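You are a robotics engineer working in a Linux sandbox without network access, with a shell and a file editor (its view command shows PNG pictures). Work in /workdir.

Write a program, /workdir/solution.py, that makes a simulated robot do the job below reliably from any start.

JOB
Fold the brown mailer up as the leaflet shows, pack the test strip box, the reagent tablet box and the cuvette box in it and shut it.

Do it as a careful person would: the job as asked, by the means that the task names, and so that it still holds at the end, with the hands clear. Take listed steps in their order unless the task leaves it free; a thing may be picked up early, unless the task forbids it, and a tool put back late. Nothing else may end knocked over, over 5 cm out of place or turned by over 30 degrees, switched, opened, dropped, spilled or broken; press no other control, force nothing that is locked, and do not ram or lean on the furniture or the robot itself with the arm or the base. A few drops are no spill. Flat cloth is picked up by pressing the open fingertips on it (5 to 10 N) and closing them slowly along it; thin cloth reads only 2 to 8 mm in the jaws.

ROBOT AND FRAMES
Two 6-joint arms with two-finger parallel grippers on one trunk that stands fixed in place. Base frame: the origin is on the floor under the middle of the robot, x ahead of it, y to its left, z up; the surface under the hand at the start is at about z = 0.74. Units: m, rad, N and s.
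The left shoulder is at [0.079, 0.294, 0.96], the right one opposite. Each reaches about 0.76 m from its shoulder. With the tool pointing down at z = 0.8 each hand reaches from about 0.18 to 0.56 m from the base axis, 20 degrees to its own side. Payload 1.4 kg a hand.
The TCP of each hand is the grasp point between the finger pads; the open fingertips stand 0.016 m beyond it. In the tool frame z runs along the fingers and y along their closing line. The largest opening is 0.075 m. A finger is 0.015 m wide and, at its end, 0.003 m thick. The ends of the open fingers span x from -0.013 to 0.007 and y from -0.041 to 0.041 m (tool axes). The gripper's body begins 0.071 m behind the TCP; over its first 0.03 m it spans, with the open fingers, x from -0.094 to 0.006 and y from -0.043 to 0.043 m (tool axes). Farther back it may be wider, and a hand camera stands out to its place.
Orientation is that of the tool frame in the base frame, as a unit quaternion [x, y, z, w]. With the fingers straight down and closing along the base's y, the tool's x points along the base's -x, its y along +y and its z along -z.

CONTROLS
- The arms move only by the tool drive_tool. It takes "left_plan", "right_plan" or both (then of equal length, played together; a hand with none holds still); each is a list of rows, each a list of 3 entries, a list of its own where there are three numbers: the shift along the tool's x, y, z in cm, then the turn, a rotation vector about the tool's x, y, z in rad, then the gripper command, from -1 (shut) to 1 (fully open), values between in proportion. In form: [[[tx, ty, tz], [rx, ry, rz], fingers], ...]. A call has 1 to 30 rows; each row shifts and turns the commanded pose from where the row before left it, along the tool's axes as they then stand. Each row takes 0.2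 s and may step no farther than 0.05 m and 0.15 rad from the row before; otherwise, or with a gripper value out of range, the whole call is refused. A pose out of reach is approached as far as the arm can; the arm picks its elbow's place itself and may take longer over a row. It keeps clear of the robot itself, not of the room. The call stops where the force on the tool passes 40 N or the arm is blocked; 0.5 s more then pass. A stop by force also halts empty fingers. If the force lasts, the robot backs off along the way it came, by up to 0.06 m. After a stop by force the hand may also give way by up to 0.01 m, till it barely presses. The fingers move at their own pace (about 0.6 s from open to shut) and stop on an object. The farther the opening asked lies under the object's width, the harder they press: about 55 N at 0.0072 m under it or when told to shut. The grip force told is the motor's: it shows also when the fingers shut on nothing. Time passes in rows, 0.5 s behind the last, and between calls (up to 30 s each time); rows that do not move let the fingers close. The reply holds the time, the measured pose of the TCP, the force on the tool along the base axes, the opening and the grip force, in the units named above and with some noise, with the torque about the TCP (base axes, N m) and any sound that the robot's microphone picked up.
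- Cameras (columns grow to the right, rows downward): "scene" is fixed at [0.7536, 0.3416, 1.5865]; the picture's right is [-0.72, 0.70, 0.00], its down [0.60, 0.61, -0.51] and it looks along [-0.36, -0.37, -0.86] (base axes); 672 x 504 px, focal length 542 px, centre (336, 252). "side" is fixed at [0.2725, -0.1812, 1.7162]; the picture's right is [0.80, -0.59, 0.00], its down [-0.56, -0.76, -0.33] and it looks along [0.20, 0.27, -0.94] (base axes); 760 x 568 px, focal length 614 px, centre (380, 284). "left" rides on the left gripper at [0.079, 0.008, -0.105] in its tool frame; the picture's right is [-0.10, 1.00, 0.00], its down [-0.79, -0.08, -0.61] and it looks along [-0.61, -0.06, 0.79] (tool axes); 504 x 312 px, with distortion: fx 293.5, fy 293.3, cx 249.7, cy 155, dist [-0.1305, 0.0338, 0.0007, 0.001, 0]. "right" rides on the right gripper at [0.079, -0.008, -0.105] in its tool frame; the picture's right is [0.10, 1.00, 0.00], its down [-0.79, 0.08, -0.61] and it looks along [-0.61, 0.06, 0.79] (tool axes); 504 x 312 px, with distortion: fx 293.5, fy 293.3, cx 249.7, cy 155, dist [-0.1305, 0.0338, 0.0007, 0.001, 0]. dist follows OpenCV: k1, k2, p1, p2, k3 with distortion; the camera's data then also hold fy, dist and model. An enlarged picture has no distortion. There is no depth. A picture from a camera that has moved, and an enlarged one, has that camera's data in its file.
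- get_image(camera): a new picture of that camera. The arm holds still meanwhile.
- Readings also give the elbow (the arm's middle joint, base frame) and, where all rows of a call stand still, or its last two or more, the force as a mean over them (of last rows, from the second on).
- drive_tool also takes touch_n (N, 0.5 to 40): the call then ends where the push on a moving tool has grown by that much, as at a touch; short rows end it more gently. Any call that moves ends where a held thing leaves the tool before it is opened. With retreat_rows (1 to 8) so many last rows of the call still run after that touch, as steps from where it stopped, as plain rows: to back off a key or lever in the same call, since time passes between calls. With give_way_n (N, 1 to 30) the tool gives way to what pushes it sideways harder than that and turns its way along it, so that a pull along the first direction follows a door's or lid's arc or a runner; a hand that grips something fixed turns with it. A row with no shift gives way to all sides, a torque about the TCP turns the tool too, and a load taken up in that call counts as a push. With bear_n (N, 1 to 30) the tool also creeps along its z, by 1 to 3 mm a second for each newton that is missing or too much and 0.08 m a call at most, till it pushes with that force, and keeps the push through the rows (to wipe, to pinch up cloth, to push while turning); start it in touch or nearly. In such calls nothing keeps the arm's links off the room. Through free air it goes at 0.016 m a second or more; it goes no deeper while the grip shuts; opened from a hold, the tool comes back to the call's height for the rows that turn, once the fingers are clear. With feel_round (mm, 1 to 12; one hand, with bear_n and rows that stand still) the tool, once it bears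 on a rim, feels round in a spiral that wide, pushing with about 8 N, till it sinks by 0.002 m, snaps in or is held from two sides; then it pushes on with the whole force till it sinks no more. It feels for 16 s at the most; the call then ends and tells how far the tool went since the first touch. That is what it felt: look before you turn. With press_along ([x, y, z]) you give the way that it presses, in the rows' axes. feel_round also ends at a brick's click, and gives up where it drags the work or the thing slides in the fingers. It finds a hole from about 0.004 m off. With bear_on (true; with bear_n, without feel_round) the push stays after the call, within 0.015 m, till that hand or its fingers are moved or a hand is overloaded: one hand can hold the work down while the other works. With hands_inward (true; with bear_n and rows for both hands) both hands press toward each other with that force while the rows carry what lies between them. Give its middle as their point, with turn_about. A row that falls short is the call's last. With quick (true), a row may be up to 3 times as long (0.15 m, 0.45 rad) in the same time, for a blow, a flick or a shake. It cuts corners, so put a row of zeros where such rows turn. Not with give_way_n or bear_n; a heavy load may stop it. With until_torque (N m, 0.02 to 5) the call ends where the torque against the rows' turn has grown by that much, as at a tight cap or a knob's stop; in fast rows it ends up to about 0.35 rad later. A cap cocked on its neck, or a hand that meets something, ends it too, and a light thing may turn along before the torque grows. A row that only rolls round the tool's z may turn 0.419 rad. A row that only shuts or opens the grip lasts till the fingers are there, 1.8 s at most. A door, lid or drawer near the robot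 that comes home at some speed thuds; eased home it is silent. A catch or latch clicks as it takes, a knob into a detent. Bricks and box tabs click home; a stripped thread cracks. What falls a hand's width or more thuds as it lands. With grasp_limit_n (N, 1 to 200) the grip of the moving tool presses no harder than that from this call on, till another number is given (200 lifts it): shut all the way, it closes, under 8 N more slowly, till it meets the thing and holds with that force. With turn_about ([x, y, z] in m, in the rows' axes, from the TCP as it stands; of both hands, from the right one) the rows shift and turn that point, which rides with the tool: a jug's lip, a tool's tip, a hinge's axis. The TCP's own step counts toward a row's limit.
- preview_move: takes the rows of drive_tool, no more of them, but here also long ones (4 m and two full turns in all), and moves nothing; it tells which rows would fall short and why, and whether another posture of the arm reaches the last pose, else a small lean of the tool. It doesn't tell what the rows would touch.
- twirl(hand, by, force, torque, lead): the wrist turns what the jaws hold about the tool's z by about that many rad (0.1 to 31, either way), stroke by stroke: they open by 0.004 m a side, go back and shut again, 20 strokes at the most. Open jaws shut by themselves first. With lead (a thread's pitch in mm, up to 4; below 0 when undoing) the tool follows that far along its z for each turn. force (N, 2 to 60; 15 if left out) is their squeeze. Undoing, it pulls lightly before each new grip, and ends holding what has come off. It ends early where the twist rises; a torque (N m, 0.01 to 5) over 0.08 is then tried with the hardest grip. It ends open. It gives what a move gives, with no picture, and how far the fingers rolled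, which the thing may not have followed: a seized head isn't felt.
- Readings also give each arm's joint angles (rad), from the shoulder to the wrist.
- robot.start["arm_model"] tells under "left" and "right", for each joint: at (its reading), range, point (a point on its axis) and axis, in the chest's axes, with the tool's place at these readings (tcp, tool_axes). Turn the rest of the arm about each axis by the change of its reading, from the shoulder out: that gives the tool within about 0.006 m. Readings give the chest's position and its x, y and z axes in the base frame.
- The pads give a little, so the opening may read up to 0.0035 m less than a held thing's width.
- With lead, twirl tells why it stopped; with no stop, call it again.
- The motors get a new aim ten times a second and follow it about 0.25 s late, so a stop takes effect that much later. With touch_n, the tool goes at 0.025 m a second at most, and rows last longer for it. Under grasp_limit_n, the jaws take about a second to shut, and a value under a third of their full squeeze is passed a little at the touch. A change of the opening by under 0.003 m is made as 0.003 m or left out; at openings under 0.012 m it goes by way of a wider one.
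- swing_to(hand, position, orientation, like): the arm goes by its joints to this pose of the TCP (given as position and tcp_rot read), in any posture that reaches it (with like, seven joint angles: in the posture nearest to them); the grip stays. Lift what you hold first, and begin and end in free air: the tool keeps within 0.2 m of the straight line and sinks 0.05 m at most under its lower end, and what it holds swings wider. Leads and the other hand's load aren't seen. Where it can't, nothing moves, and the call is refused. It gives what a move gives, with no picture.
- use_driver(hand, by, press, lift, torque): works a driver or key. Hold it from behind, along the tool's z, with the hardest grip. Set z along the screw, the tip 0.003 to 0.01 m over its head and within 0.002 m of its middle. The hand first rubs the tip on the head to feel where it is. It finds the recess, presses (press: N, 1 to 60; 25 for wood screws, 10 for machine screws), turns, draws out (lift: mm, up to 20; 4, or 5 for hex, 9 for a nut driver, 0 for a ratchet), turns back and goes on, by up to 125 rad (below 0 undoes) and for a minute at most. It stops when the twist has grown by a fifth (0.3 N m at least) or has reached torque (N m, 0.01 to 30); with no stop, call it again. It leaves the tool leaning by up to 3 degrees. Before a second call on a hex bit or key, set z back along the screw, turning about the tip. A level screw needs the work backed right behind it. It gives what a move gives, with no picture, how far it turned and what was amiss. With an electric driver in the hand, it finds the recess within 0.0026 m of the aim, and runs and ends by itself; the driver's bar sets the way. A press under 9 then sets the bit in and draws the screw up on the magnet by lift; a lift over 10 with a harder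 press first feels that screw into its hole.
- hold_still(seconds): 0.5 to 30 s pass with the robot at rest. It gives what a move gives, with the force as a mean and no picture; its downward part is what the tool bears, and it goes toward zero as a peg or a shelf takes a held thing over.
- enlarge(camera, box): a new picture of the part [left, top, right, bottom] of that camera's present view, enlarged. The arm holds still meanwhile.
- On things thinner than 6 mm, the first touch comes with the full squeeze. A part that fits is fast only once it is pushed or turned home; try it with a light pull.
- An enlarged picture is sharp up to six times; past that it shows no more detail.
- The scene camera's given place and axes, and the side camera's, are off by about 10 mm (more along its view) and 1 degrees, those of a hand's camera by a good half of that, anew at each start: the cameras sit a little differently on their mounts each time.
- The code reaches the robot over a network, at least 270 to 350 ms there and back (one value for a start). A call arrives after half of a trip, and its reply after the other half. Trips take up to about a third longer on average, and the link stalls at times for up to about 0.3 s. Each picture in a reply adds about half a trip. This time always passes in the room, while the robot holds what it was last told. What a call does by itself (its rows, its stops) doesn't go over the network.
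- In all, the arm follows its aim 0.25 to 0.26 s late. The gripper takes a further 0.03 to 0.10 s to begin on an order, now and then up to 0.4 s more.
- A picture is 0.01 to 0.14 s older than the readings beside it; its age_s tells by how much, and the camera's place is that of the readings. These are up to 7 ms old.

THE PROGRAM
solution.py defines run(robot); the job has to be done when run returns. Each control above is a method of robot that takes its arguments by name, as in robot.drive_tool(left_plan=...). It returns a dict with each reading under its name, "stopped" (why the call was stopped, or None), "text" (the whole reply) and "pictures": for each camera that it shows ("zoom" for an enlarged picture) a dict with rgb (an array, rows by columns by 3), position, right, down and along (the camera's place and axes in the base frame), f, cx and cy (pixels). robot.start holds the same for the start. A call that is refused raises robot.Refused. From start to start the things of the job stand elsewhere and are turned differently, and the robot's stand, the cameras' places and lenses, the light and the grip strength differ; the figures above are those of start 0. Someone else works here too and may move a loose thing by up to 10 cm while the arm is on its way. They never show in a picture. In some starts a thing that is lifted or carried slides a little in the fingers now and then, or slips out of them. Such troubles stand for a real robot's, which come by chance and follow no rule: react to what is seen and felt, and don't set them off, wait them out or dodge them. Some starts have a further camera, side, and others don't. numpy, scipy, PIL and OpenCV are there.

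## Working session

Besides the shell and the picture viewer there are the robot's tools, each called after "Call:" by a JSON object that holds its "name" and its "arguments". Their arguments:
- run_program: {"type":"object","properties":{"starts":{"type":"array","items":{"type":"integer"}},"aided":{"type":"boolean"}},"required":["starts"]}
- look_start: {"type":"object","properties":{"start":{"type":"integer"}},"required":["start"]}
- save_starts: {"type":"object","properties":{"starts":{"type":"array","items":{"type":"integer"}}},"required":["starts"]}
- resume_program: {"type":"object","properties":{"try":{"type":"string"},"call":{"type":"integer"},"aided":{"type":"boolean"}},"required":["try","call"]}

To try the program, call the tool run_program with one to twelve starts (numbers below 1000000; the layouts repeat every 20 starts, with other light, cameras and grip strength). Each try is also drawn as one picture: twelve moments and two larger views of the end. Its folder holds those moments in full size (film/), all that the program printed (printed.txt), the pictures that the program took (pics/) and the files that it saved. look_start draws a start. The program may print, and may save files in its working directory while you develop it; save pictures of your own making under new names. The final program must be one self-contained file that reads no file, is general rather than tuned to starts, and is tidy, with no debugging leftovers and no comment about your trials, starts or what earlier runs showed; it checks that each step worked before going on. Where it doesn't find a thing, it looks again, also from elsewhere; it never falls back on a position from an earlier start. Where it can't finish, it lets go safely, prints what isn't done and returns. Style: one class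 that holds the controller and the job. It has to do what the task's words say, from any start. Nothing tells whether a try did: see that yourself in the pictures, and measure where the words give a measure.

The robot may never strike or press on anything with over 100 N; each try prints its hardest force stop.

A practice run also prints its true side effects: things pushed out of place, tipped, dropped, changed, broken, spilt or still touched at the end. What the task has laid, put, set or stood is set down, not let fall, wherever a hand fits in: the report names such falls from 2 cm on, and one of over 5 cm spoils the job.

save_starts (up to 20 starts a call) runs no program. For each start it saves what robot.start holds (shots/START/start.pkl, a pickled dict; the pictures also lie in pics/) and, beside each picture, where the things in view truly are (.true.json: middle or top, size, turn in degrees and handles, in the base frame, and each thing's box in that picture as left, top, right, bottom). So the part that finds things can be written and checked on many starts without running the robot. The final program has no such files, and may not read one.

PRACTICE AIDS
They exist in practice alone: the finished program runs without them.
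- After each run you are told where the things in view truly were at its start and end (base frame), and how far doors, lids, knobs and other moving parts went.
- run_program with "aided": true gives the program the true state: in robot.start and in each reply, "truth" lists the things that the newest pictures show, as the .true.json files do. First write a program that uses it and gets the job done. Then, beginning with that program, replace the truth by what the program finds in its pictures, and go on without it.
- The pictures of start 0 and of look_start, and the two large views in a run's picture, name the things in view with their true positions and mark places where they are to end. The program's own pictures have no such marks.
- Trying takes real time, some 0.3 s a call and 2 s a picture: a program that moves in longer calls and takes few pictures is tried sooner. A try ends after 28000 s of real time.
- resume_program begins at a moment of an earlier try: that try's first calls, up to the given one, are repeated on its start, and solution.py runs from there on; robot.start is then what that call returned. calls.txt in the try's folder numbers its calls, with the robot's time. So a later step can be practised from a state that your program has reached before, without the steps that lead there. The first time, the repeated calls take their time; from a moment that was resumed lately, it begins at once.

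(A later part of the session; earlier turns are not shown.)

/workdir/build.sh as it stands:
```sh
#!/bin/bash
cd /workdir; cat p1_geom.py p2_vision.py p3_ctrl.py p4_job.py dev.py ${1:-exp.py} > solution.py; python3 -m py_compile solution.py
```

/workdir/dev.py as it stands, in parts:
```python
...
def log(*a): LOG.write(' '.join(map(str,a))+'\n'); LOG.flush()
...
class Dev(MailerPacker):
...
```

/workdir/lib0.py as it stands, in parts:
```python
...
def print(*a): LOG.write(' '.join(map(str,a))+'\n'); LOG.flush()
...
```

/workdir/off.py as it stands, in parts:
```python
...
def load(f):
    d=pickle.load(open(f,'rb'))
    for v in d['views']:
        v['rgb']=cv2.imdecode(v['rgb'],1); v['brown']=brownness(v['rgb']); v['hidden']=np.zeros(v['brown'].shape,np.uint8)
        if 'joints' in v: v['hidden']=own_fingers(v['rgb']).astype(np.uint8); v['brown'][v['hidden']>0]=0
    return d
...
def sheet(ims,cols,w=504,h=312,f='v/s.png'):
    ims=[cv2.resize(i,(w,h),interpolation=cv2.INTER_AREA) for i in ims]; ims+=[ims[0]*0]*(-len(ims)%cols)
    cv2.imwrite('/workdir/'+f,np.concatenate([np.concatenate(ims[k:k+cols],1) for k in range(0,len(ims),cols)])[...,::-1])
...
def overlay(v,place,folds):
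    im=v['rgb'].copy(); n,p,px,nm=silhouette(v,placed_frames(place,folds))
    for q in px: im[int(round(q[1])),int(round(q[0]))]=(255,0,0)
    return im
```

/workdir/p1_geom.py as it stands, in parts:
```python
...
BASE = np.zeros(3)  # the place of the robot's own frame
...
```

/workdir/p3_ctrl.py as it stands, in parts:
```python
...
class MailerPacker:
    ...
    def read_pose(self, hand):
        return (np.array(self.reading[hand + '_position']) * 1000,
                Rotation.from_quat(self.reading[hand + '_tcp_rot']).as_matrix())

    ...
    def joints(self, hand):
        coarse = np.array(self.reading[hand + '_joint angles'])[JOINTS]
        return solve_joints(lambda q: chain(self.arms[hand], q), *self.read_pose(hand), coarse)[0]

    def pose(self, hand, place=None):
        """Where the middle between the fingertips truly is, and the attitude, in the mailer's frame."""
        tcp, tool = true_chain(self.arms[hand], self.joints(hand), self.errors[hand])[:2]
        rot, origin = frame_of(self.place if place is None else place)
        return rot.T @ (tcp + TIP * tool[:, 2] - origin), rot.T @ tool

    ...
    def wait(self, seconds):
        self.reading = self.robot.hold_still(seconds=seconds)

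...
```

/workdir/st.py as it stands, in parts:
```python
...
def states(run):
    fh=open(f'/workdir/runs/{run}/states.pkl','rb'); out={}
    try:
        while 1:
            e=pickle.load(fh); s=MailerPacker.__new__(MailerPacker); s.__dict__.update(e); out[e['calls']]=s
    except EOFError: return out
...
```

```bash
cd /workdir && sed -n '/== 16 /,/#433/p' runs/070_start19/log.txt | cut -c1-300; echo; sed -n '/== 16 /,$p' runs/070_start2/log.txt | grep -v survey | cut -c1-260
```

```text
== 16 fold the flap and the right wing: call 394 t 719 real 1291
  #395 lid_held:1135 |l [ 54  74 120] e[1.8 2.  2. ] F[-1  2  2] g40.2 > 
  #396 lid_held:1136 |l [ 54  73 121] e[1.4 1.  2.4] F[-2  0  0] g2.3 > lw=3 lid=2
  #397 lid_held:1139 |l [ 55  73 121] e[0.9 1.2 2.1] F[-3  0  0] g2.3 > 
  #398 fold_flap:1248 |r [ 84  -1 215] e[ 1.8 -0.8  5.7] F[-5 -3  0] g0.0 > 
  #399 fold_flap:1249 |r [ 43  -4 210] e[-8.6 -3.8 -1.3] F[8 2 1] g0.0 > flap=10 U=-3 TH=-3
  #400 fold_flap:1249 |r [ 32  -3 206] e[-0.7 -4.6 -0.6] F[9 0 3] g0.0 > lw=5 flap=21
  #401 fold_flap:1249 |r [ 28  -3 203] e[ 5.  -5.8  2.1] F[ 6 -2  6] g0.0 > flap=26
  #402 fold_flap:1249 |r [ 27  -1 201] e[ 8.3 -6.   2.9] F[ 6 -2  4] g0.0 > flap=28 U=-5
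  #403 fold_flap:1249 |r [ 24  -1 198] e[10.6 -5.7  4.9] F[ 5 -2  5] g0.0 > flap=35
  #404 fold_flap:1249 |r [ 20   0 194] e[11.  -5.2  4.1] F[ 7 -1  5] g0.0 > flap=43
  #405 fold_flap:1249 |r [ 17   0 192] e[12.4 -5.1  4.9] F[8 1 3] g0.0 > flap=49
  #406 fold_flap:1249 |r [ 16   0 190] e[13.7 -4.6  5.8] F[6 0 4] g0.0 > flap=53
  #407 fold_flap:1249 |r [ 12   0 183] e[12.3 -4.1  5.3] F[7 1 5] g0.0 > flap=66
  #408 fold_flap:1249 |r [  9   0 176] e[13.  -3.8  7.4] F[5 0 5] g0.0 > flap=77
  #409 fold_flap:1249 |r [  4   0 167] e[ 8.4 -3.2  4.6] F[-1  0  3] g0.0 > flap=93
  #410 fold_flap:1249 |r [  1  -2 157] e[ 1.8 -5.   0.4] F[ 0 -1  4] g0.0 > flap=104
  #411 wait > flap=105 U=-3
  #412 fold_flap:1251 |r [ 14 -66 267] e[-0.8 -2.7  2.2] F[ 0  0 -2] g0.0 > lw=4 flap=61 V=-1
  #413 fold_flap:1252 |r [  21 -213  203] e[ 0.6 -2.6  3.2] F[-7  1  0] g0.0 > 
  #414 survey:797 |r [ -28 -162  173] e[ 1.5 -2.1  3.4] F[2 0 0] g74.9 > 
  #416 survey:797 |r [  11 -172  173] e[ 0.5 -2.2  3. ] F[2 0 0] g74.9 > 
  #418 survey:797 |r [ -38 -193  113] e[ 2.2 -3.1  2.7] F[0 0 0] g74.9 > 
S #419 [394.7   4.4  -0.3] err [0.8 1.7 0.1] ro=90 rt=82 rfe=90 rbe=90 front=90 ri=98 back=90 lt=81 li=98 lo=90 lfe=90 lbe=90 lw=4(12) flap=61(20)
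  LIMIT right [  89.5 -208.3  180.5] [-10.  54.  59.  87.  41.  66.]
  #420 fold_wing:1264 |r [  39 -205  152] e[-38.7 -81.   41.6] F[-3  1 -1] g0.0 right hand out of reach, approached as far as the arm can: row 11 (row 11: joint 4 at its  > V=-2
X let_go Interrupted('a pose was out of reach')
  LIMIT right [ 432.2 -200.9  152.5] [-2. 52. 59. 87. 55. 20.]
  LIMIT right [ 432.2 -200.9  152.5] [-2. 52. 59. 87. 55. 20.]
  LIMIT right [ 432.2 -200.9  152.5] [-2. 52. 59. 87. 55. 20.]
  LIMIT right [ 432.2 -200.9  152.5] [-2. 52. 59. 87. 55. 20.]
  LIMIT right [ 436.3 -210.5  166.5] [-3. 54. 53. 92. 56. 19.]
  #421 let_go:684 |r [ 432 -202  153] e[ -4.6   8.7 -13.5] F[ 0  0 -1] g0.0 right hand out of reach, approached as far as the arm can: row 5 (row 5: joint 4 at its en > 
  #423 let_go:684 |l [448 125 136] e[-0.3  1.6 -1.9] F[-2  0 -2] g26.1 > lw=8
  #425 survey:797 |l [-31 160 170] e[-0.9  0.3 -0.1] F[-2  1  0] g74.9 |r [ -31 -160  170] e[-1.1  0.4 -0.2] F[3 0 0] g74.9 > 
  #428 survey:797 |l [  9 170 169] e[-0.7 -0.1 -0.8] F[1 0 1] g74.9 |r [   9 -170  170] e[-1.1  0.5 -0.2] F[3 1 1] g74.9 > 
  #431 survey:797 |l [-40 189 110] e[ 0.3 -0.7  0.1] F[ 2  0 -1] g74.9 |r [ -41 -190  110] e[-0.6  0.5 -0.1] F[-2  1  0] g74.9 > 
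S #433 [394.7   2.9  -0.1] err [0.8 0.2 0.3] ro=90 rt=82 rfe=90 rbe=90 front=90 ri=98 back=90 lt=81 li=98 lo=90 lfe=90 lbe=90 lw=8(12) lid=1(5) flap=61(22)

== 16 fold the flap and the right wing: call 389 t 763 real 1330
  #390 lid_held:1135 |l [ 53  72 123] e[ 0.4 -0.2  4.6] F[0 1 2] g40.0 > V=-1
  #391 lid_held:1136 |l [ 52  72 122] e[-0.8  0.2  3.3] F[ 1 -1  0] g2.2 > lw=3 lid=2
  #392 lid_held:1139 |l [ 54  72 122] e[-0.3 -0.1  3.3] F[-2  1  1] g2.2 > 
  #393 fold_flap:1248 |r [ 82   2 206] e[-3.8  2.  -2.6] F[1 0 2] g0.0 > 
  #394 fold_flap:1249 |r [ 43   1 204] e[-12.6   0.6  -6.4] F[2 0 0] g0.0 > lw=5 flap=11 U=-4 TH=-2
  #395 fold_flap:1249 |r [ 29  -1 203] e[-2.   0.8 -4.4] F[7 1 2] g0.0 > flap=22 U=-6
  #396 fold_flap:1249 |r [ 24   0 200] e[ 5.   1.8 -0. ] F[7 0 5] g0.0 > flap=29
  #397 fold_flap:1249 |r [ 21  -1 197] e[6.  2.1 2.5] F[5 0 5] g0.0 > flap=34
  #398 fold_flap:1249 |r [ 17   0 190] e[5.6 2.9 2.8] F[5 0 6] g0.0 > flap=48
  #399 fold_flap:1249 |r [ 12   0 182] e[4.3 3.4 2.6] F[4 1 5] g0.0 > flap=66
  #400 fold_flap:1249 |r [ 10  -1 174] e[4.3 3.7 3.3] F[4 2 5] g0.0 > flap=81
  #401 fold_flap:1249 |r [  8  -3 164] e[1.8 2.  1.6] F[1 0 5] g0.0 > flap=98
  #402 fold_flap:1249 |r [  5  -6 154] e[-5.  -2.5 -5.6] F[-1 -1  5] g0.0 > flap=109
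  #403 wait > U=-4
  #404 fold_flap:1251 |r [ 16 -64 262] e[-1.7 -0.2 -2.7] F[ 0  0 -2] g0.0 > flap=64 U=-2
  #405 fold_flap:1252 |r [  19 -209  198] e[-1.3  1.1 -1.8] F[ 4 -2  0] g0.0 > 
S #411 [378.5   2.2  -0.7] err [ 0.9  2.5 -0.3] front=90 rfe=90 lfe=90 ro=90 rt=81 lo=90 ri=98 back=90 lt=81 rbe=90 li=98 lbe=90 lw=4(12) lid=1 flap=64
  #412 fold_wing:1264 |r [  76 -121  108] e[-2.4  2.8 -2.5] F[ 2 -1 -1] g0.0 > V=-3
  #413 fold_wing:1265 |r [ 24 -65 110] e[ 1.8  3.1 -0.3] F[ 2 -2  0] g0.0 > rw=133 U=-2
  #414 fold_wing:1266 |r [ 29 -58 110] e[ 2.6  2.8 -0.6] F[ 0 -1  1] g0.0 > rw=144 TH=1
  #415 fold_wing:1266 |r [ 34 -55 110] e[ 2.   1.3 -1.3] F[-3 -2  1] g0.0 > rw=150 U=1
  #416 wait > 
  #417 fold_wing:1268 |r [  23 -176  164] e[-1.5  2.7 -3.3] F[-1  1 -1] g0.0 > rw=88
  #418 lid_held:1142 |l [ 54 165 155] e[ 0.4 -0.9  2.3] F[-3 -2  0] g24.3 > lw=8
S #427 [379.7   2.3  -0.7] err [ 0.1  1.6 -0.3] front=90 rfe=90 lfe=90 ro=90 rt=81 lo=90 ri=98 back=90 lt=81 rbe=90 li=98 lbe=90 lw=8(12) lid=1(4) rw=88 flap=64
== 17 fold the left wing: call 427 t 844 real 1531
  #428 front_wall_held:1115 |r [-59 -57  33] e[-5.2  1.4 -0.9] F[0 0 2] g35.5 > V=-2
  #429 front_wall_held:1116 |r [-59 -56  32] e[-5.   1.6 -1.1] F[1 0 0] g2.6 > U=-3
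  #430 front_wall_held:1119 |r [-61 -58  30] e[-6.  -0.5 -3.4] F[ 2  1 15] g2.6 > 
S #436 [374.3   0.8  -1. ] err [-2.3 -0.9 -1.6] front=90(87) rfe=90 lfe=90 ro=90 rt=81 lo=90 ri=98 back=90 lt=81 rbe=90 li=98 lbe=90 lw=8(12) lid=2(5) rw=88 flap=64
  #437 fold_wing:1264 |l [ 67 130 115] e[0.5 2.1 3.6] F[1 0 1] g0.0 > U=2 TH=2
  #438 fold_wing:1265 |l [ 26  66 113] e[4.8 0.4 4.6] F[-1  2  0] g0.0 > front=88 lw=135
  #439 fold_wing:1266 |l [ 32  59 112] e[4.7 0.4 3.8] F[-3  2  0] g0.0 > lw=148
  #440 fold_wing:1266 |l [ 38  53 111] e[5.1 0.8 4.5] F[1 1 1] g0.0 > lw=157
  #441 wait > 
  #442 fold_wing:1268 |l [ 23 180 167] e[0.5 1.  0.5] F[-2 -1  0] g0.0 > lw=92
  #443 front_wall_held:1123 |r [ -64 -105   94] e[-4.6  0.3 -3.6] F[-1  1 -2] g30.4 > 
S #452 [376.4   1.7  -0.4] err [-0.2  0.  -0. ] front=89 rfe=90 lfe=90 ro=90 rt=81 lo=90 ri=98 back=89 lt=81 rbe=90 li=98 lbe=90 lw=92(96) rw=88 flap=64
== 18 shut the lid: call 452 t 897 real 1642
  #453 shut:1300 |l [62 27 43] e[-1.1 -0.8  0.5] F[ 4 -1 -2] g0.0 |r [ 42  15 189] e[-4.1  0.5 -1.4] F[ 1 -1  2] g28.2 > 
  #454 shut:1302 |r [ 35  13 162] e[-11.5  -2.2  -6.6] F[2 2 5] g28.2 > lid=5 flap=102
  #455 shut:1305 |r [ 21  13 161] e[-13.3  -1.7  -7.2] F[2 2 5] g23.7 > lid=11 flap=96
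  #456 shut:1305 |r [ 11  13 159] e[-10.8  -1.5  -7.1] F[2 2 5] g23.7 > back=91 lid=15 flap=92
  #457 shut:1305 |r [  3  14 156] e[-5.5 -1.1 -5.9] F[5 1 3] g23.7 > lid=20 flap=88
  #458 shut:1305 |r [-13  14 148] e[-4.9 -1.3 -4.5] F[3 1 4] g23.4 > lid=30 flap=78
  #459 shut:1305 |r [-27  14 135] e[-6.6 -1.5 -4.3] F[3 3 2] g27.5 > lid=40 flap=73
  #460 shut:1305 |r [-34  14 123] e[-5.5 -1.1 -3. ] F[1 0 3] g30.7 > lid=47
  #461 shut:1308 |l [62 28 42] e[-1.4 -0.5  0.4] F[ 2 -1 -1] g0.0 |r [-36  13 116] e[-5.3 -2.2 -4.7] F[1 2 1] g33.6 > lid=52 flap=76
  #462 shut:1308 |l [61 28 42] e[-2.2 -0.2  0.5] F[ 1  0 -2] g0.0 |r [-35  12 107] e[-5.1 -3.1 -5.5] F[1 1 3] g37.8 > lid=55 flap=86
  #463 shut:1308 |l [61 27 43] e[-2.2 -1.   1.4] F[0 0 1] g0.0 |r [-32  12 102] e[-5.4 -3.3 -5.2] F[-1  2  2] g37.8 > lid=57 flap=96
  #464 shut:1308 |l [62 28 45] e[-1.2 -0.4  2.6] F[2 0 1] g0.0 |r [-28  11  99] e[-5.1 -4.1 -4.9] F[-4  0  4] g37.8 > lid=58 flap=101 U=3 TH=2
  #465 shut:1308 |l [63 28 44] e[-0.4 -0.2  2.2] F[4 0 0] g0.0 |r [-27  11  94] e[-1.8 -3.6 -1.3] F[-5 -2  9] g35.8 > front=90 flap=105
  #466 shut:1308 |l [64 28 44] e[ 1.4 -0.4  1.6] F[ 1  0 -1] g0.0 |r [-30  12  90] e[ 0.1 -2.8 -0.2] F[-2  0  2] g31.7 stopped in row 2 (right hand): the held thing left the tool; the commanded pose is now the > lid=63 flap=109
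X let_go Interrupted('stopped in row 2 (right hand): the held thing left the tool; the commanded pose is now the measured one')
  #467 let_go:684 |l [440 114  95] e[-1.8  0.4 -1.6] F[-1 -1 -2] g0.0 > 
  #469 let_go:684 |r [316 -16 156] e[ 0.6  1.7 -0.1] F[ 2  1 -3] g56.3 > lid=36 flap=64 U=8 V=-5 TH=4
S #479 [384.   -2.2   3.6] err [-0.6  1.1 -0. ] front=90 rfe=90 lfe=90 ro=90 rt=81 lo=90 ri=98 back=91 lt=81 rbe=90 li=98 lbe=90 lw=92(96) lid=36 rw=88 flap=64
  #480 shut:1300 |l [62 27 42] e[-0.8 -1.3  0.3] F[ 4  0 -2] g0.0 |r [ 45  15 192] e[-1.  0.  1.] F[0 0 1] g29.1 > 
  #481 shut:1302 |r [ 40   9 162] e[-6.2 -6.  -6.5] F[2 1 2] g29.1 > 
  #482 shut:1305 |r [ 22   8 157] e[-12.8  -7.5 -10.6] F[4 2 1] g24.0 > 
  #483 shut:1305 |r [ 10   8 156] e[-12.4  -6.8  -9.8] F[4 3 1] g24.0 > 
  #484 shut:1305 |r [ -1   9 154] e[-8.7 -5.7 -8.1] F[4 2 1] g24.0 > 
  #485 shut:1305 |r [-15  10 147] e[-6.8 -4.7 -5.5] F[3 2 0] g24.0 > 
  #486 shut:1305 |r [-26  11 136] e[-5.5 -3.7 -3.1] F[3 2 1] g26.9 > lid=43
  #487 shut:1305 |r [-34  11 123] e[-5.8 -4.1 -2.6] F[3 2 1] g31.0 > lid=49
  #488 shut:1308 |l [62 27 42] e[-1.3 -1.5  0.1] F[ 1  0 -1] g0.0 |r [-36  10 117] e[-5.2 -4.6 -3.4] F[1 0 1] g33.9 > lid=52 flap=71
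  #489 shut:1308 |l [62 27 42] e[-1.2 -0.9  0.1] F[ 0 -1  0] g0.0 |r [-34   9 109] e[-4.2 -5.8 -3.9] F[0 0 2] g37.1 > lid=56 flap=81
  #490 shut:1308 |l [61 26 42] e[-1.9 -1.8  0. ] F[2 0 0] g0.0 |r [-32   9 103] e[-5.1 -6.2 -3.8] F[-5 -3  2] g37.1 > lid=58 flap=93
  #491 shut:1308 |l [62 27 42] e[-1.1 -1.4  0.2] F[ 5 -1  0] g0.0 |r [-29   8  99] e[-5.5 -6.9 -4.3] F[-6 -2  2] g37.4 > lid=60 flap=99 U=3
  #492 shut:1308 |l [62 27 42] e[-0.9 -1.3  0.2] F[ 5 -1  0] g0.0 |r [-31   8  91] e[-5.8 -6.6 -4.7] F[-4 -2  5] g37.4 > lid=64 flap=96
  #493 shut:1308 |l [62 27 42] e[-0.6 -0.9  0.2] F[ 5  0 -2] g0.0 |r [-33   8  88] e[-3.7 -6.5 -2.8] F[-4 -2  4] g33.3 > lid=66 TH=2
  #494 shut:1310 |r [-50   9  84] e[-6.7 -6.  -6.4] F[2 1 1] g42.9 > lid=68 flap=75 U=-1
  #495 shut:1310 |r [-54   9  78] e[-4.7 -6.  -5. ] F[1 1 3] g52.2 > lid=71 flap=69
  #496 shut:1310 |r [-58   9  69] e[-3.8 -6.4 -4.1] F[ 1 -1  2] g56.3 > lid=76 flap=64
  #497 shut:1310 |r [-60   8  60] e[-4.1 -6.6 -4.4] F[ 1 -1  4] g56.3 > lid=83 U=-3
  #498 shut:1310 |r [-60   8  55] e[-3.9 -6.7 -3.3] F[-1 -1  7] g56.3 > lid=85 flap=56
  #499 shut:1310 |r [-59   7  54] e[-2.9 -7.6 -1.9] F[-4 -4 11] g56.3 > flap=51
  #500 shut:1310 |r [-59   8  53] e[-2.3 -7.2 -1. ] F[-5 -4 11] g56.3 > flap=48
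  #501 wait > 
  #502 shut:1313 |l [ 90 220 101] e[-0.4  0.1  0.6] F[-4 -2  1] g0.0 |r [ -87 -105  155] e[-0.3  0.4  0.8] F[3 2 0] g56.0 > lid=53 flap=59 U=-6 V=-8 TH=5
  #503 wait > 
S #512 [378.2  -9.1   8.2] err [-0.4  1.2 -0.4] front=91 rfe=90 lfe=90 ro=90 rt=81 lo=90 ri=98 back=91 lt=81 rbe=90 li=98 lbe=90 lw=92 lid=53 rw=88 flap=59
  #513 shut:1300 |l [63 27 42] e[-0.  -0.7 -0.3] F[ 2 -2 -2] g0.0 |r [ 45  15 193] e[-1.6 -0.1  2.3] F[ 1 -1  1] g28.2 > V=-1
  #514 shut:1302 |r [ 39   9 162] e[-7.  -6.2 -6.6] F[0 0 1] g28.2 > 
  #515 shut:1305 |r [ 21   7 158] e[-13.7  -8.2  -9.5] F[6 4 2] g23.4 > 
  #516 shut:1305 |r [  9   8 157] e[-13.   -7.   -8.4] F[6 4 1] g23.4 > 
  #517 shut:1305 |r [ -2   9 154] e[-10.6  -5.7  -7.5] F[2 2 0] g23.4 > 
  #518 shut:1305 |r [-17  11 148] e[-9.2 -3.6 -5.2] F[4 3 0] g23.4 > 
  #519 shut:1305 |r [-27  11 135] e[-6.9 -4.  -4.1] F[3 2 0] g27.2 > 
  #520 shut:1305 |r [-33  12 123] e[-5.  -2.9 -3.2] F[0 0 1] g31.4 > 
  #521 shut:1308 |l [63 27 41] e[-0.  -0.7 -0.5] F[ 0  0 -2] g0.0 |r [-36  11 117] e[-5.  -3.9 -3.2] F[1 2 1] g34.2 > lid=56 U=1
  #522 shut:1308 |l [63 27 41] e[-0.2 -1.2 -0.6] F[-1  1  0] g0.0 |r [-35  10 108] e[-5.3 -5.3 -4.6] F[-2  0  0] g37.4 > lid=61 flap=68
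  #523 shut:1308 |l [63 27 41] e[-0.  -1.2 -0.5] F[0 0 0] g0.0 |r [-33   8 102] e[-6.5 -6.5 -5.4] F[0 1 1] g37.4 > lid=64 flap=78 U=3 TH=1
  #524 shut:1308 |l [64 28 41] e[ 0.6 -0.4 -0.6] F[1 0 0] g0.0 |r [-30   8  98] e[-7.2 -7.3 -5.3] F[-5 -2  2] g37.4 > flap=85 U=5 V=0
  #525 shut:1308 |l [64 28 41] e[ 0.7 -0.4 -0.6] F[1 0 1] g0.0 |r [-32   7  91] e[-6.  -7.8 -4.4] F[-4 -1  3] g37.4 > lid=68
  #526 shut:1308 |l [63 28 42] e[ 0.3 -0.5 -0.1] F[6 0 0] g0.0 |r [-34   7  86] e[-3.9 -7.7 -4.5] F[-1  0  2] g32.6 > lid=71 flap=89 TH=3
  #527 shut:1310 |r [-52   8  82] e[-9.3 -6.8 -8.8] F[1 1 1] g41.9 > flap=66 U=-0 TH=5
  #528 shut:1310 |r [-58   8  75] e[-7.9 -7.  -7.2] F[1 1 2] g51.8 > lid=74 flap=64
  #529 shut:1310 |r [-61   8  67] e[-7.5 -6.7 -5.9] F[ 1 -1  3] g56.0 > lid=78 U=-2
  #530 shut:1310 |r [-63   8  58] e[-7.2 -6.9 -6.2] F[0 0 4] g56.0 > li=98 lid=84
  #531 shut:1310 |r [-62   8  55] e[-6.  -6.7 -3.6] F[-3 -3  8] g55.7 > lid=86 flap=53
  #532 shut:1310 |r [-60   9  53] e[-4.  -6.5 -2.2] F[-4 -3 12] g55.7 > lw=91 flap=47 V=2
  #533 shut:1310 |r [-59   9  53] e[-2.8 -6.  -1.2] F[-5 -4 14] g55.7 > flap=45 U=-0
  #534 wait > 
  #535 shut:1313 |l [ 91 220 100] e[ 1.1 -0.1 -0.4] F[-3 -2  2] g0.0 |r [ -87 -106  154] e[-1.  -0.7 -0.3] F[ 1  1 -1] g55.7 > lid=54 flap=58 U=-6 V=-8 TH=8
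  #536 wait > 
S #545 [372.4 -17.4  15.9] err [-1.2  0.9 -0.7] front=91 rfe=90 lfe=90 ro=90 rt=81 lo=90 ri=98 back=91 lt=81 rbe=90 li=98 lbe=90 lw=91 lid=54 rw=88 flap=58
X FAILED shut the lid Trouble('stopped in row 2 (right hand): the held thing left the tool; the commanded pose is now the measured one')
```

```bash
cd /workdir && cat off.py; cat st.py; cat g.py; grep -rn "preview" --include=*.py --include=*.md . | grep -v "^./runs" | head; grep -n "would mee" -r runs/070_start8/*.txt | cut -c1-600 | head -3; python - <<'E'
import pickle,numpy as np
d=pickle.load(open('shots/0/start.pkl','rb'))
print(np.degrees(d['arm_model']['left']['range']).round(1)); print(np.degrees(d['arm_model']['right']['range']).round(1))
print(np.array(d['arm_model']['left']['point']).round(3),np.array(d['arm_model']['left']['axis']).round(2),d['arm_model']['left']['tcp'])
E
```

```text
import pickle,json,glob,time,sys
for f in ('p1_geom','p2_vision','p3_ctrl'): exec(open('/workdir/'+f+'.py').read())
np.set_printoptions(precision=1,suppress=True,linewidth=220)
def load(f):
    d=pickle.load(open(f,'rb'))
    for v in d['views']:
        v['rgb']=cv2.imdecode(v['rgb'],1); v['brown']=brownness(v['rgb']); v['hidden']=np.zeros(v['brown'].shape,np.uint8)
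        if 'joints' in v: v['hidden']=own_fingers(v['rgb']).astype(np.uint8); v['brown'][v['hidden']>0]=0
    return d
def grey(a): return np.repeat(((np.clip(a,-1,1)+1)*127).astype(np.uint8)[...,None],3,2)
def sheet(ims,cols,w=504,h=312,f='v/s.png'):
    ims=[cv2.resize(i,(w,h),interpolation=cv2.INTER_AREA) for i in ims]; ims+=[ims[0]*0]*(-len(ims)%cols)
    cv2.imwrite('/workdir/'+f,np.concatenate([np.concatenate(ims[k:k+cols],1) for k in range(0,len(ims),cols)])[...,::-1])
def short(n): return ''.join(w[0] for w in n.split()) if ' ' in n else n
def overlay(v,place,folds):
    im=v['rgb'].copy(); n,p,px,nm=silhouette(v,placed_frames(place,folds))
    for q in px: im[int(round(q[1])),int(round(q[0]))]=(255,0,0)
    return im
import pickle
for f in ('p1_geom','p2_vision'): exec(open('/workdir/'+f+'.py').read())
exec(open('/workdir/p3_ctrl.py').read()+open('/workdir/p4_job.py').read())
np.set_printoptions(precision=1,suppress=True,linewidth=220)
def states(run):
    fh=open(f'/workdir/runs/{run}/states.pkl','rb'); out={}
    try:
        while 1:
            e=pickle.load(fh); s=MailerPacker.__new__(MailerPacker); s.__dict__.update(e); out[e['calls']]=s
    except EOFError: return out
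def tpos(s,name):
    rot,o=frame_of(s.place); return rot.T@(np.array(s.truth[name]['centre'])*1000+[*s.bias[:2],0]-o)
import geo, io, contextlib, re
exec(open('/workdir/p1_geom.py').read())
np.set_printoptions(precision=1,suppress=True,linewidth=220)
KEY={'front':'F','back':'B','lid':'lid','flap':'flap'}
for h in HANDS:
    for a,b in (('front ear','fe'),('back ear','be'),('outer','o'),('top','t'),('inner','i'),('wing','w')): KEY[f'{h} {a}']=h[0]+b
def chk(tag,folds,left=None,right=None,xc=.39,lim=12,draw=None):
    b=io.StringIO()
    with contextlib.redirect_stdout(b): geo.check(tag,{KEY[k]:v for k,v in folds.items()},xc,left and left[:3],right and right[:3],lim,draw)
    return b.getvalue().rstrip()
runs/070_start8/log.txt:47:  #66 close_look:838 |r [ 224 -278  132] e[12.3 49.7 10.6] F[-1  0  0] g75.1 right hand out of reach, approached as far as the arm can: row 4 (row 4: the arm would mee > 
[[-148.  173.]
 [ -88.  118.]
 [   0.    0.]
 [   2.  175.]
 [ -88.   88.]
 [   2.  178.]
 [-118.  118.]]
[[-148.  173.]
 [ -88.  118.]
 [   0.    0.]
 [   2.  175.]
 [ -88.   88.]
 [   2.  178.]
 [-118.  118.]]
[[ 0.06   0.3   -0.041]
 [ 0.079  0.294  0.   ]
 [ 0.079  0.294  0.   ]
 [ 0.142  0.275  0.256]
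 [ 0.382  0.203  0.232]
 [ 0.421  0.192  0.158]
 [ 0.383  0.203  0.123]] [[ 0.    0.   -1.  ]
 [ 0.29  0.96  0.  ]
 [ 0.    0.    0.  ]
 [ 0.29  0.96  0.  ]
 [ 0.29  0.96  0.  ]
 [ 0.96 -0.29  0.01]
 [-0.01 -0.    1.  ]] [0.3402, 0.2035, -0.0085]
```

```bash
cd /workdir && cat > t.py <<'E'
from off import *
ims=[]
for r,n in (('070_start10',449),('070_start10',465),('070_start2',479)):
    d=load(sorted(glob.glob(f'runs/{r}/sv_{n}_*'))[0])
    ims+=[overlay(v,d['tplace'],d['tfolds']|{'floor':0}) for v in d['views']]
sheet(ims,3)
d=load(glob.glob('runs/070_start10/box_068*')[0]); print(np.degrees(d['views'][0]['joints']))
from st import states
S=states('070_start10'); print(np.degrees(S[67].joints('right')), S[67].reading['text'][:900])
S=states('070_start8'); print(S[66].reading['text'][-900:],np.degrees(S[66].joints('right')))
E
python t.py
```

```text
[ 13.8  64.6  27.5  78.2  88.8 -75.3]
[ 13.8  64.6  27.5  78.2  88.8 -75.3] time: 103.0
left_position: [0.4905, 0.429, 0.8761]
left_tcp_rot: [0.379, 0.925, -0.02, -0.028]
left_wrist_force: [2.9, 0.6, 0.0]
left_wrist_torque: [0.02, 0.01, 0.01]
left_finger_gap: 0.0746
left_grasp_force: 0.0
left_joint angles: [-0.209, 0.962, 0.0, 0.84, 1.41, 1.569, -0.99]
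left_elbow: [0.291, 0.3491, 1.111]
right_position: [0.5888, -0.2099, 0.8845]
right_tcp_rot: [-0.7, 0.709, -0.034, 0.078]
right_wrist_force: [-10.1, -2.6, -2.3]
right_wrist_torque: [0.21, -0.63, -0.02]
right_finger_gap: 0.075
right_grasp_force: 0.1
right_joint angles: [0.241, 1.124, 0.0, 0.487, 1.361, 1.55, -1.316]
right_elbow: [0.3107, -0.2378, 1.0739]
left joints allow a turn about the tool's z of: [1.047, -0.698]
right joints allow a turn about the tool's z of: [0.0, -0.698]
chest position: [-0.0001, -0.0001, 0.9599]
chest axes: [[1.0, 0.0, 0.0], [0.0, 1.0, 0.0], [0.0, 0.0, 1.0]]
4.1, -1.5, -0.8]
left_wrist_torque: [0.01, -0.02, -0.03]
left_finger_gap: 0.0745
left_grasp_force: 0.1
left_joint angles: [-0.267, 0.974, 0.0, 0.796, 1.374, 1.566, -0.265]
left_elbow: [0.2902, 0.3629, 1.1081]
right_position: [0.2202, -0.2836, 0.8891]
right_tcp_rot: [0.026, 0.999, 0.022, 0.015]
right_wrist_force: [-1.4, -0.4, -0.1]
right_wrist_torque: [0.06, -0.05, 0.02]
right_finger_gap: 0.0751
right_grasp_force: 0.0
right_joint angles: [0.035, -0.229, 0.0, 2.391, 0.948, 1.529, 0.087]
right_elbow: [0.0199, -0.3012, 1.2169]
right hand out of reach, approached as far as the arm can: row 4 (row 4: the arm would meet the robot's body; short by 0.006 m and 0.017 rad)
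left joints allow a turn about the tool's z of: [1.745, -2.443]
right joints allow a turn about the tool's z of: [1.92, 0.0]
chest position: [-0.0001, -0.0001, 0.96]
chest axes: [[1.0, 0.0, 0.0], [0.0, 1.0, 0.0], [0.0, 0.0, 1.0]] [  2.  -13.2 137.   54.3  87.6   5. ]
```

View /workdir/v/s.png

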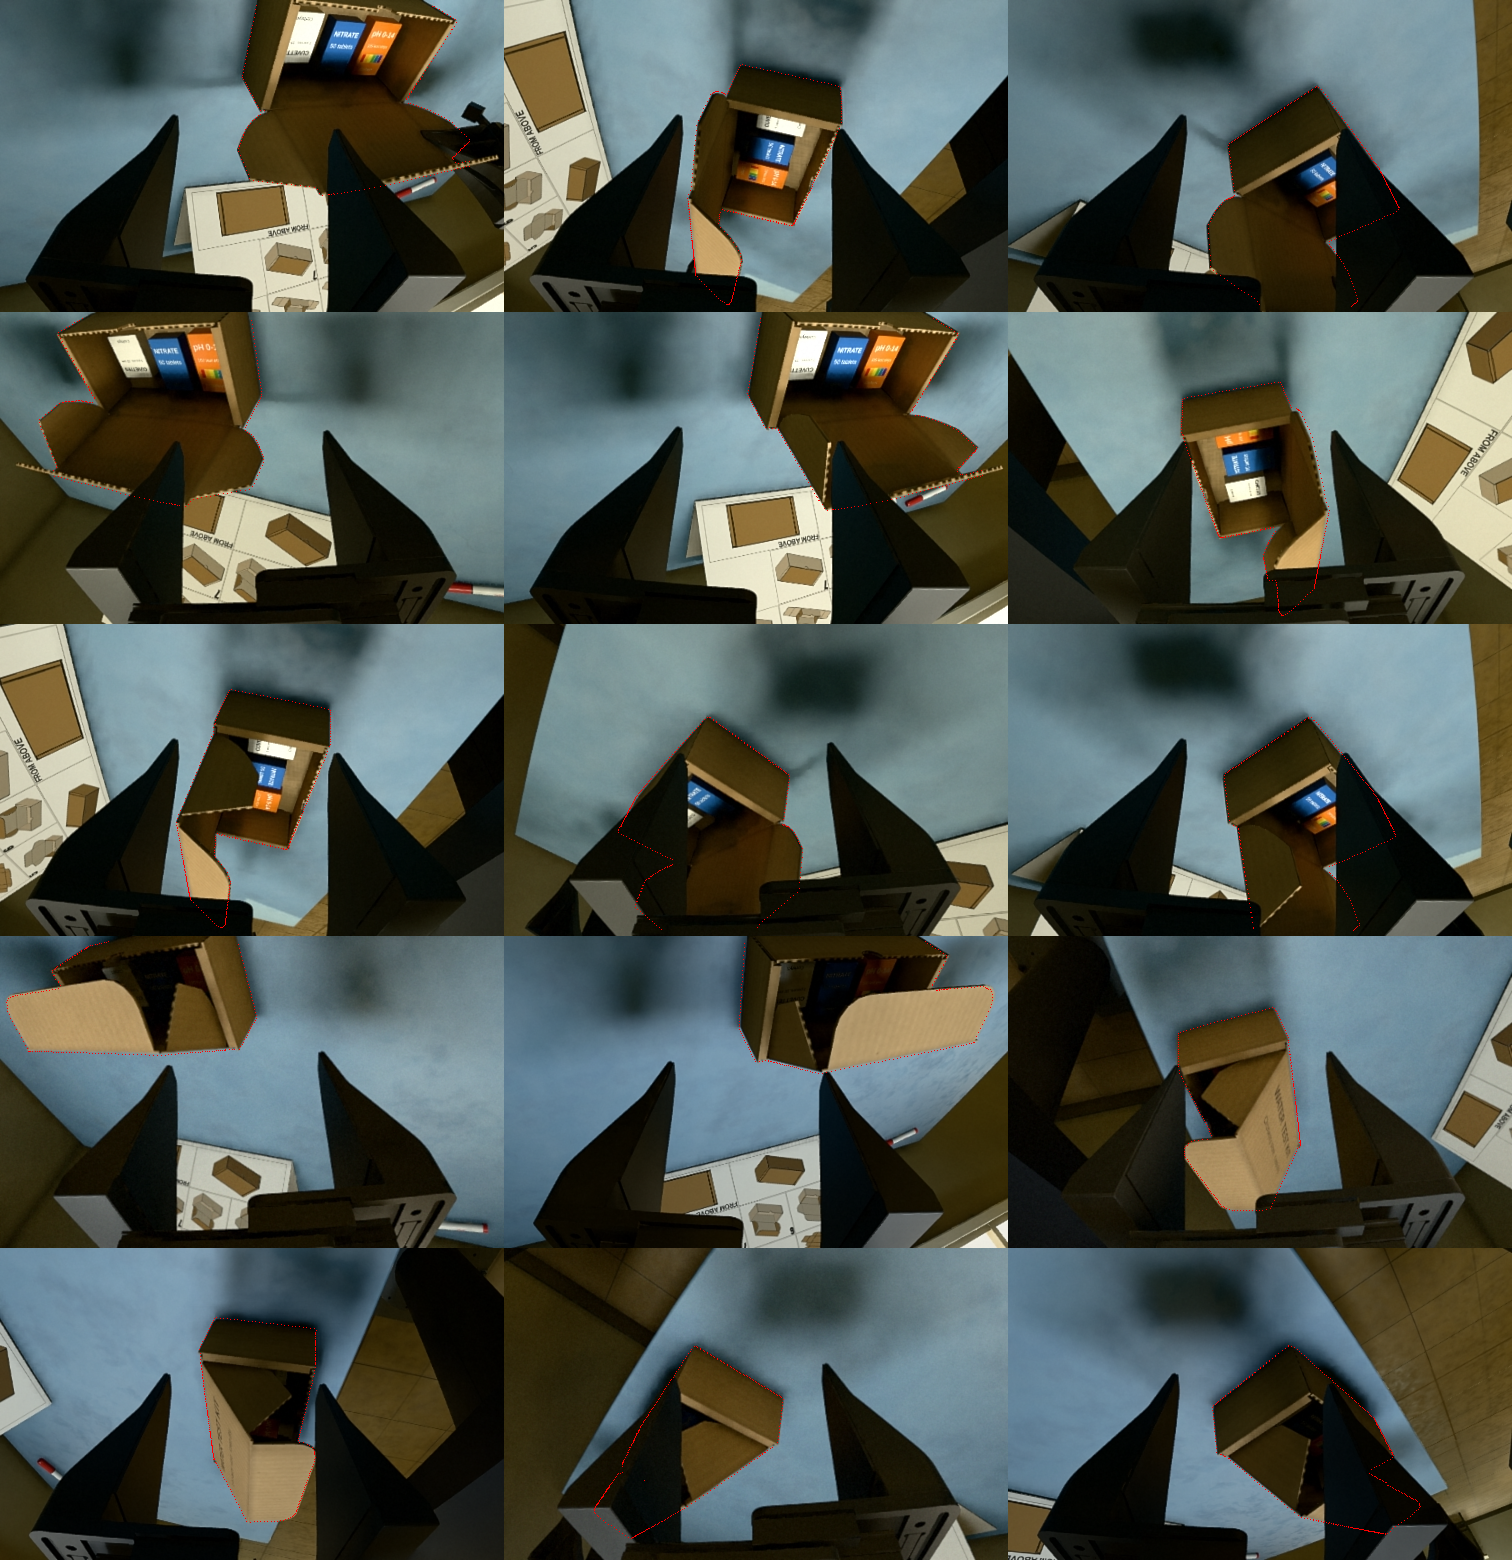

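```bash
cd /workdir && cat > t.py <<'E'
from off import *
ims=[]
for n in ('068','076','092'):
    d=load(glob.glob(f'runs/070_start10/box_{n}*')[0]); v=d['views'][0]; print(v['mount'][1],v['eye'],np.degrees(v['joints']),d['truth']); ims.append(v['rgb'])
sheet(ims,3)
E
python t.py; sed -n 64,72p runs/070_start10/calls.txt | cut -c1-200; ls runs/070_start10/pics | sed -n 1,200p | grep -E "^0(6[0-9]|7[0-9])" | head; cat runs/070_start10/pics/*.json 2>/dev/null | head -c 600; python - <<'E'
import json
for t in json.load(open('/workdir/shots/10/pics/000_scene.true.json')) if True else []:
    if isinstance(t,dict) and not t['name'].startswith('brown mailer '): print(t)
E
```

```text
[  78.7  -10.3 -100. ] [ 588.3 -295.3  980.7] [ 13.8  64.6  27.5  78.2  88.8 -75.3] [ 562.8 -220.6  -44.4]
[  79.    -7.8 -104.3] [ 446.9 -214.3  950. ] [11.  46.9 61.9 50.8 92.  11.6] [ 488.8 -239.6  -46.4]
[  78.5   -7.3 -104.6] [ 410.7 -249.1  984.4] [ 7.2 47.3 60.2 68.7 88.5  7.5] [ 488.8 -239.6  -46.4]
64 96.8 s drive_tool
65 99.1 s drive_tool
66 99.5 s get_image
67 103.0 s drive_tool
68 103.4 s get_image
69 108.8 s drive_tool
70 114.8 s drive_tool
71 117.1 s drive_tool
72 118.2 s swing_to
064_left.json
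064_left.png
073_left.json
073_left.png
{"position": [0.2458, 0.2316, 1.0923], "right": [0.1003, 0.995, -0.0028], "down": [0.7911, -0.0781, 0.6067], "along": [0.6034, -0.063, -0.7949], "f": 293.5, "cx": 249.7, "cy": 155.0, "fy": 293.3, "dist": [-0.1305, 0.0338, 0.0007, 0.001, 0], "model": "radial", "age_s": 0.09}{"position": [0.2472, -0.0826, 1.0562], "right": [-0.0986, 0.9951, 0.0061], "down": [0.7861, 0.0742, 0.6136], "along": [0.6101, 0.0653, -0.7896], "f": 293.5, "cx": 249.7, "cy": 155.0, "fy": 293.3, "dist": [-0.1305, 0.0338, 0.0007, 0.001, 0], "model": "radial", "age_s": 0.102}{"position": [0.0657, 0.8769, 1.3583], "right": [-
```

View /workdir/v/s.png

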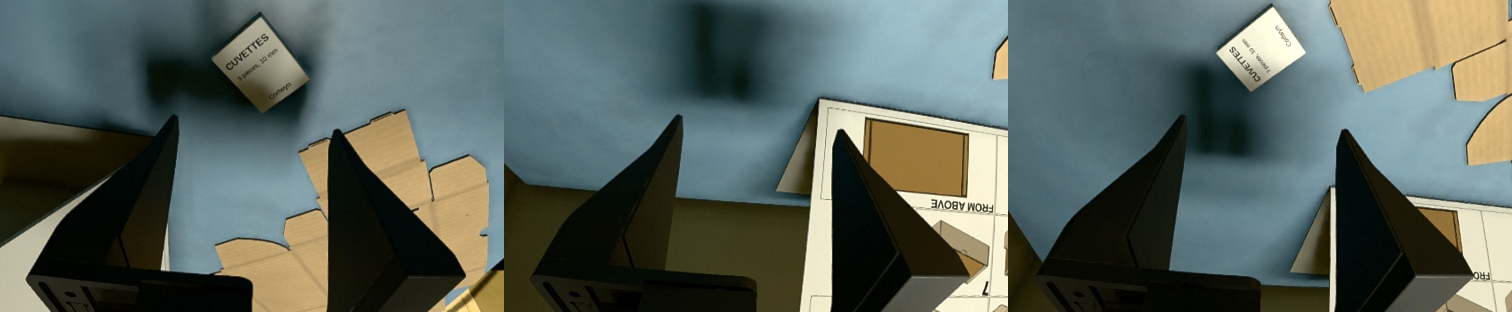

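```bash
cd /workdir && cat > exp.py <<'E'
def run(robot):
    s=Dev(robot,('070_start10',67))
    for k in range(3):
        r=s.robot.get_image(camera='scene' if k else 'right'); log(sorted(r.keys()), r['text'][:300])
        s.wait(0.5); log(s.pose('right',BASE)[0], np.degrees(s.joints('right')), s.reading['right_wrist_force'], s.reading['right_wrist_torque'])
    log('aim',s.aim['right'][0],s.read_pose('right')[0])
    r=s.robot.preview_move(right_plan=[[[0,0,5],[0,0,0],1],[[0,0,-30],[0,0,0.5],1],[[0,0,30],[0,0,-0.5],1]]); log({k:v for k,v in r.items() if not k.startswith(('left','right'))})
    r=s.robot.preview_move(right_plan=[[[0,0,5],[0,0,0],1]]); log({k:v for k,v in r.items()})
    if 'side' in robot.start['pictures'] or True:
        try: s.robot.get_image(camera='side')
        except Exception as e: log(e)
E
./build.sh
```

```text
(no output)
```

Call:
{"name": "resume_program", "arguments": {"try": "070_start10", "call": 67, "aided": true}}

```text
start 10: the program ran to its end; ended at 110 s after 9 calls; force stops 0; side effects: none; picture: runs/071_start10/film.png
truly, at the start (base frame, m): brown mailer middle [0.353, 0.018, 0.741], turned -55.0 degrees; test strip box middle [0.402, 0.495, 0.748], turned 142.0 degrees; brown mailer inside top [0.356, 0.02, 0.743], turned -55.0 degrees; reagent tablet box middle [0.535, 0.368, 0.749], turned -17.0 degrees; cuvette box middle [0.565, -0.22, 0.748], turned -134.0 degrees; brown mailer right front ear middle [0.352, -0.127, 0.741], turned to -0.0 degrees (shut 90.0, open 0.0); brown mailer front wall middle [0.284, -0.03, 0.741], turned to 0.0 degrees (shut 90.0, open 0.0); brown mailer right outer wall middle [0.426, -0.088, 0.741], turned to -0.0 degrees (shut 90.0, open 0.0);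 brown mailer right wall top middle [0.446, -0.116, 0.741], turned to 0.0 degrees (shut 90.0, open 0.0); brown mailer left back ear middle [0.354, 0.163, 0.741], turned to 0.0 degrees (shut 90.0, open 0.0); brown mailer right inner wall middle [0.465, -0.143, 0.741], turned to 0.0 degrees (shut 90.0, open 0.0); brown mailer left inner wall middle [0.241, 0.179, 0.741], turned to 0.0 degrees (shut 90.0, open 0.0); brown mailer left wall top middle [0.26, 0.152, 0.741], turned to 0.0 degrees (shut 90.0, open 0.0); brown mailer left lid wing middle [0.428, 0.203, 0.741], turned to 0.0 degrees (shut 90.0, open 0.0); brown mailer left outer wall middle [0.279, 0.124, 0.741], turned to -0.0 degrees (shut 90.0, open 0.0); brown mailer right back ear middle [0.489, -0.032, 0.741], turned to 0.0 degrees (shut 90.0, open 0.0)
truly, at the end (base frame, m): brown mailer middle [0.353, 0.018, 0.741], turned -55.0 degrees; test strip box middle [0.402, 0.495, 0.748], turned 142.0 degrees; brown mailer inside top [0.356, 0.02, 0.743], turned -55.0 degrees; reagent tablet box middle [0.489, 0.429, 0.749], turned 90.0 degrees; cuvette box middle [0.565, -0.22, 0.748], turned -134.0 degrees; brown mailer right inner wall middle [0.465, -0.143, 0.741], turned to 0.0 degrees (shut 90.0, open 0.0); brown mailer right wall top middle [0.446, -0.116, 0.741], turned to 0.0 degrees (shut 90.0, open 0.0); brown mailer right outer wall middle [0.426, -0.088, 0.741], turned to -0.0 degrees (shut 90.0, open 0.0); brown mailer right back ear middle [0.489, -0.032, 0.741], turned to 0.0 degrees (shut 90.0, open 0.0); brown mailer left lid wing middle [0.428, 0.203, 0.741], turned to 0.0 degrees (shut 90.0, open 0.0); brown mailer right lid wing middle [0.553, 0.023, 0.741], turned to 0.0 degrees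 (shut 90.0, open 0.0); brown mailer right front ear middle [0.352, -0.127, 0.741], turned to -0.0 degrees (shut 90.0, open 0.0); brown mailer tuck flap middle [0.556, 0.158, 0.741], turned to -0.0 degrees (shut 90.0, open 0.0); leaflet middle [0.749, 0.063, 0.873], turned -94.0 degrees; brown mailer left back ear middle [0.354, 0.163, 0.741], turned to 0.0 degrees (shut 90.0, open 0.0); marker pen middle [0.785, 0.5, 0.749], turned -70.0 degrees
truly, parts that move: brown mailer right front ear turns from 90 (shut) to 0 (open) degrees: -0 at the start, -0 to -0 on the way, -0 at the end; brown mailer front wall turns from 90 (shut) to 0 (open) degrees: 0 at the start, 0 to 0 on the way, 0 at the end; brown mailer right outer wall turns from 90 (shut) to 0 (open) degrees: -0 at the start, -0 to -0 on the way, -0 at the end; brown mailer right wall top turns from 90 (shut) to 0 (open) degrees: 0 at the start, 0 to 0 on the way, 0 at the end; brown mailer left back ear turns from 90 (shut) to 0 (open) degrees: 0 at the start, 0 to 0 on the way, 0 at the end; brown mailer right inner wall turns from 90 (shut) to 0 (open) degrees: 0 at the start, 0 to 0 on the way, 0 at the end; brown mailer left inner wall turns from 90 (shut) to 0 (open) degrees: 0 at the start, 0 to 0 on the way, 0 at the end; brown mailer left wall top turns from 90 (shut) to 0 (open) degrees: 0 at the start, 0 to 0 on the way, 0 at the end
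```

```bash
cd /workdir && cat runs/071_start10/log.txt | cut -c1-900; ls runs/071_start10/pics
```

```text
['pictures', 'stopped', 'taken', 'text', 'truth'] taken
  #69 wait > 
[ 592.2 -212.6  122.4] [ 13.8  65.   27.5  77.1  88.7 -75.4] [-9.8, -2.4, -3.7] [0.25, -0.81, 0.01]
['pictures', 'stopped', 'taken', 'text', 'truth'] taken
  #71 wait > 
[ 592.3 -212.6  122.4] [ 13.8  65.   27.3  77.2  88.7 -75.4] [-9.2, -2.8, -3.0] [0.24, -0.85, -0.01]
['pictures', 'stopped', 'taken', 'text', 'truth'] taken
  #73 wait > 
[ 592.3 -212.6  122.4] [ 13.8  65.   27.3  77.2  88.7 -75.4] [-7.7, -2.0, -3.0] [0.22, -0.83, -0.01]
aim [ 565.1 -215.8  879. ] [ 593.  -208.8  882. ]
{'stopped': None, 'text': 'right hand would fall short: row 2, 3 (row 2: joint 4 at its end (1 is at the shoulder); short by 0.247 m and 0.419 rad; another posture of the arm reaches the last pose)', 'truth': [{'name': 'brown mailer', 'centre': [0.353, 0.018, 0.741], 'size': [0.196, 0.108, 0.003], 'yaw': -55.0, 'tilt': 0, 'foot_top_z': [0.74, 0.743]}, {'name': 'test strip box', 'centre': [0.402, 0.495, 0.748], 'size': [0.042, 0.07, 0.017], 'yaw': 142.0, 'tilt': 0, 'foot_top_z': [0.74, 0.757]}, {'name': 'brown mailer inside', 'top': [0.356, 0.02, 0.743], 'size': [0.152, 0.081], 'yaw': -55.0}, {'name': 'reagent tablet box', 'centre': [0.489, 0.429, 0.749], 'size': [0.04, 0.066, 0.018], 'yaw': 90.0, 'tilt': 0, 'foot_top_z': [0.74, 0.758]}, {'name': 'cuvette box', 'centre': [0.565, -0.22, 0.748], 'size': [0.044, 0.056, 0.017], 'yaw': -134.0, 'tilt': 0, 'foot_top_z': [0.74, 0.757]}, {'name': 
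{'stopped': None, 'text': 'every row is in reach', 'every row is in reach': '', 'truth': [{'name': 'brown mailer', 'centre': [0.353, 0.018, 0.741], 'size': [0.196, 0.108, 0.003], 'yaw': -55.0, 'tilt': 0, 'foot_top_z': [0.74, 0.743]}, {'name': 'test strip box', 'centre': [0.402, 0.495, 0.748], 'size': [0.042, 0.07, 0.017], 'yaw': 142.0, 'tilt': 0, 'foot_top_z': [0.74, 0.757]}, {'name': 'brown mailer inside', 'top': [0.356, 0.02, 0.743], 'size': [0.152, 0.081], 'yaw': -55.0}, {'name': 'reagent tablet box', 'centre': [0.489, 0.429, 0.749], 'size': [0.04, 0.066, 0.018], 'yaw': 90.0, 'tilt': 0, 'foot_top_z': [0.74, 0.758]}, {'name': 'cuvette box', 'centre': [0.565, -0.22, 0.748], 'size': [0.044, 0.056, 0.017], 'yaw': -134.0, 'tilt': 0, 'foot_top_z': [0.74, 0.757]}, {'name': 'brown mailer right inner wall', 'centre': [0.465, -0.143, 0.741], 'handles': [[0.477, -0.162, 0.741]], 'moves': 'turns'
086_right.json
086_right.png
089_scene.json
089_scene.png
091_scene.json
091_scene.png
095_side.json
095_side.png
```

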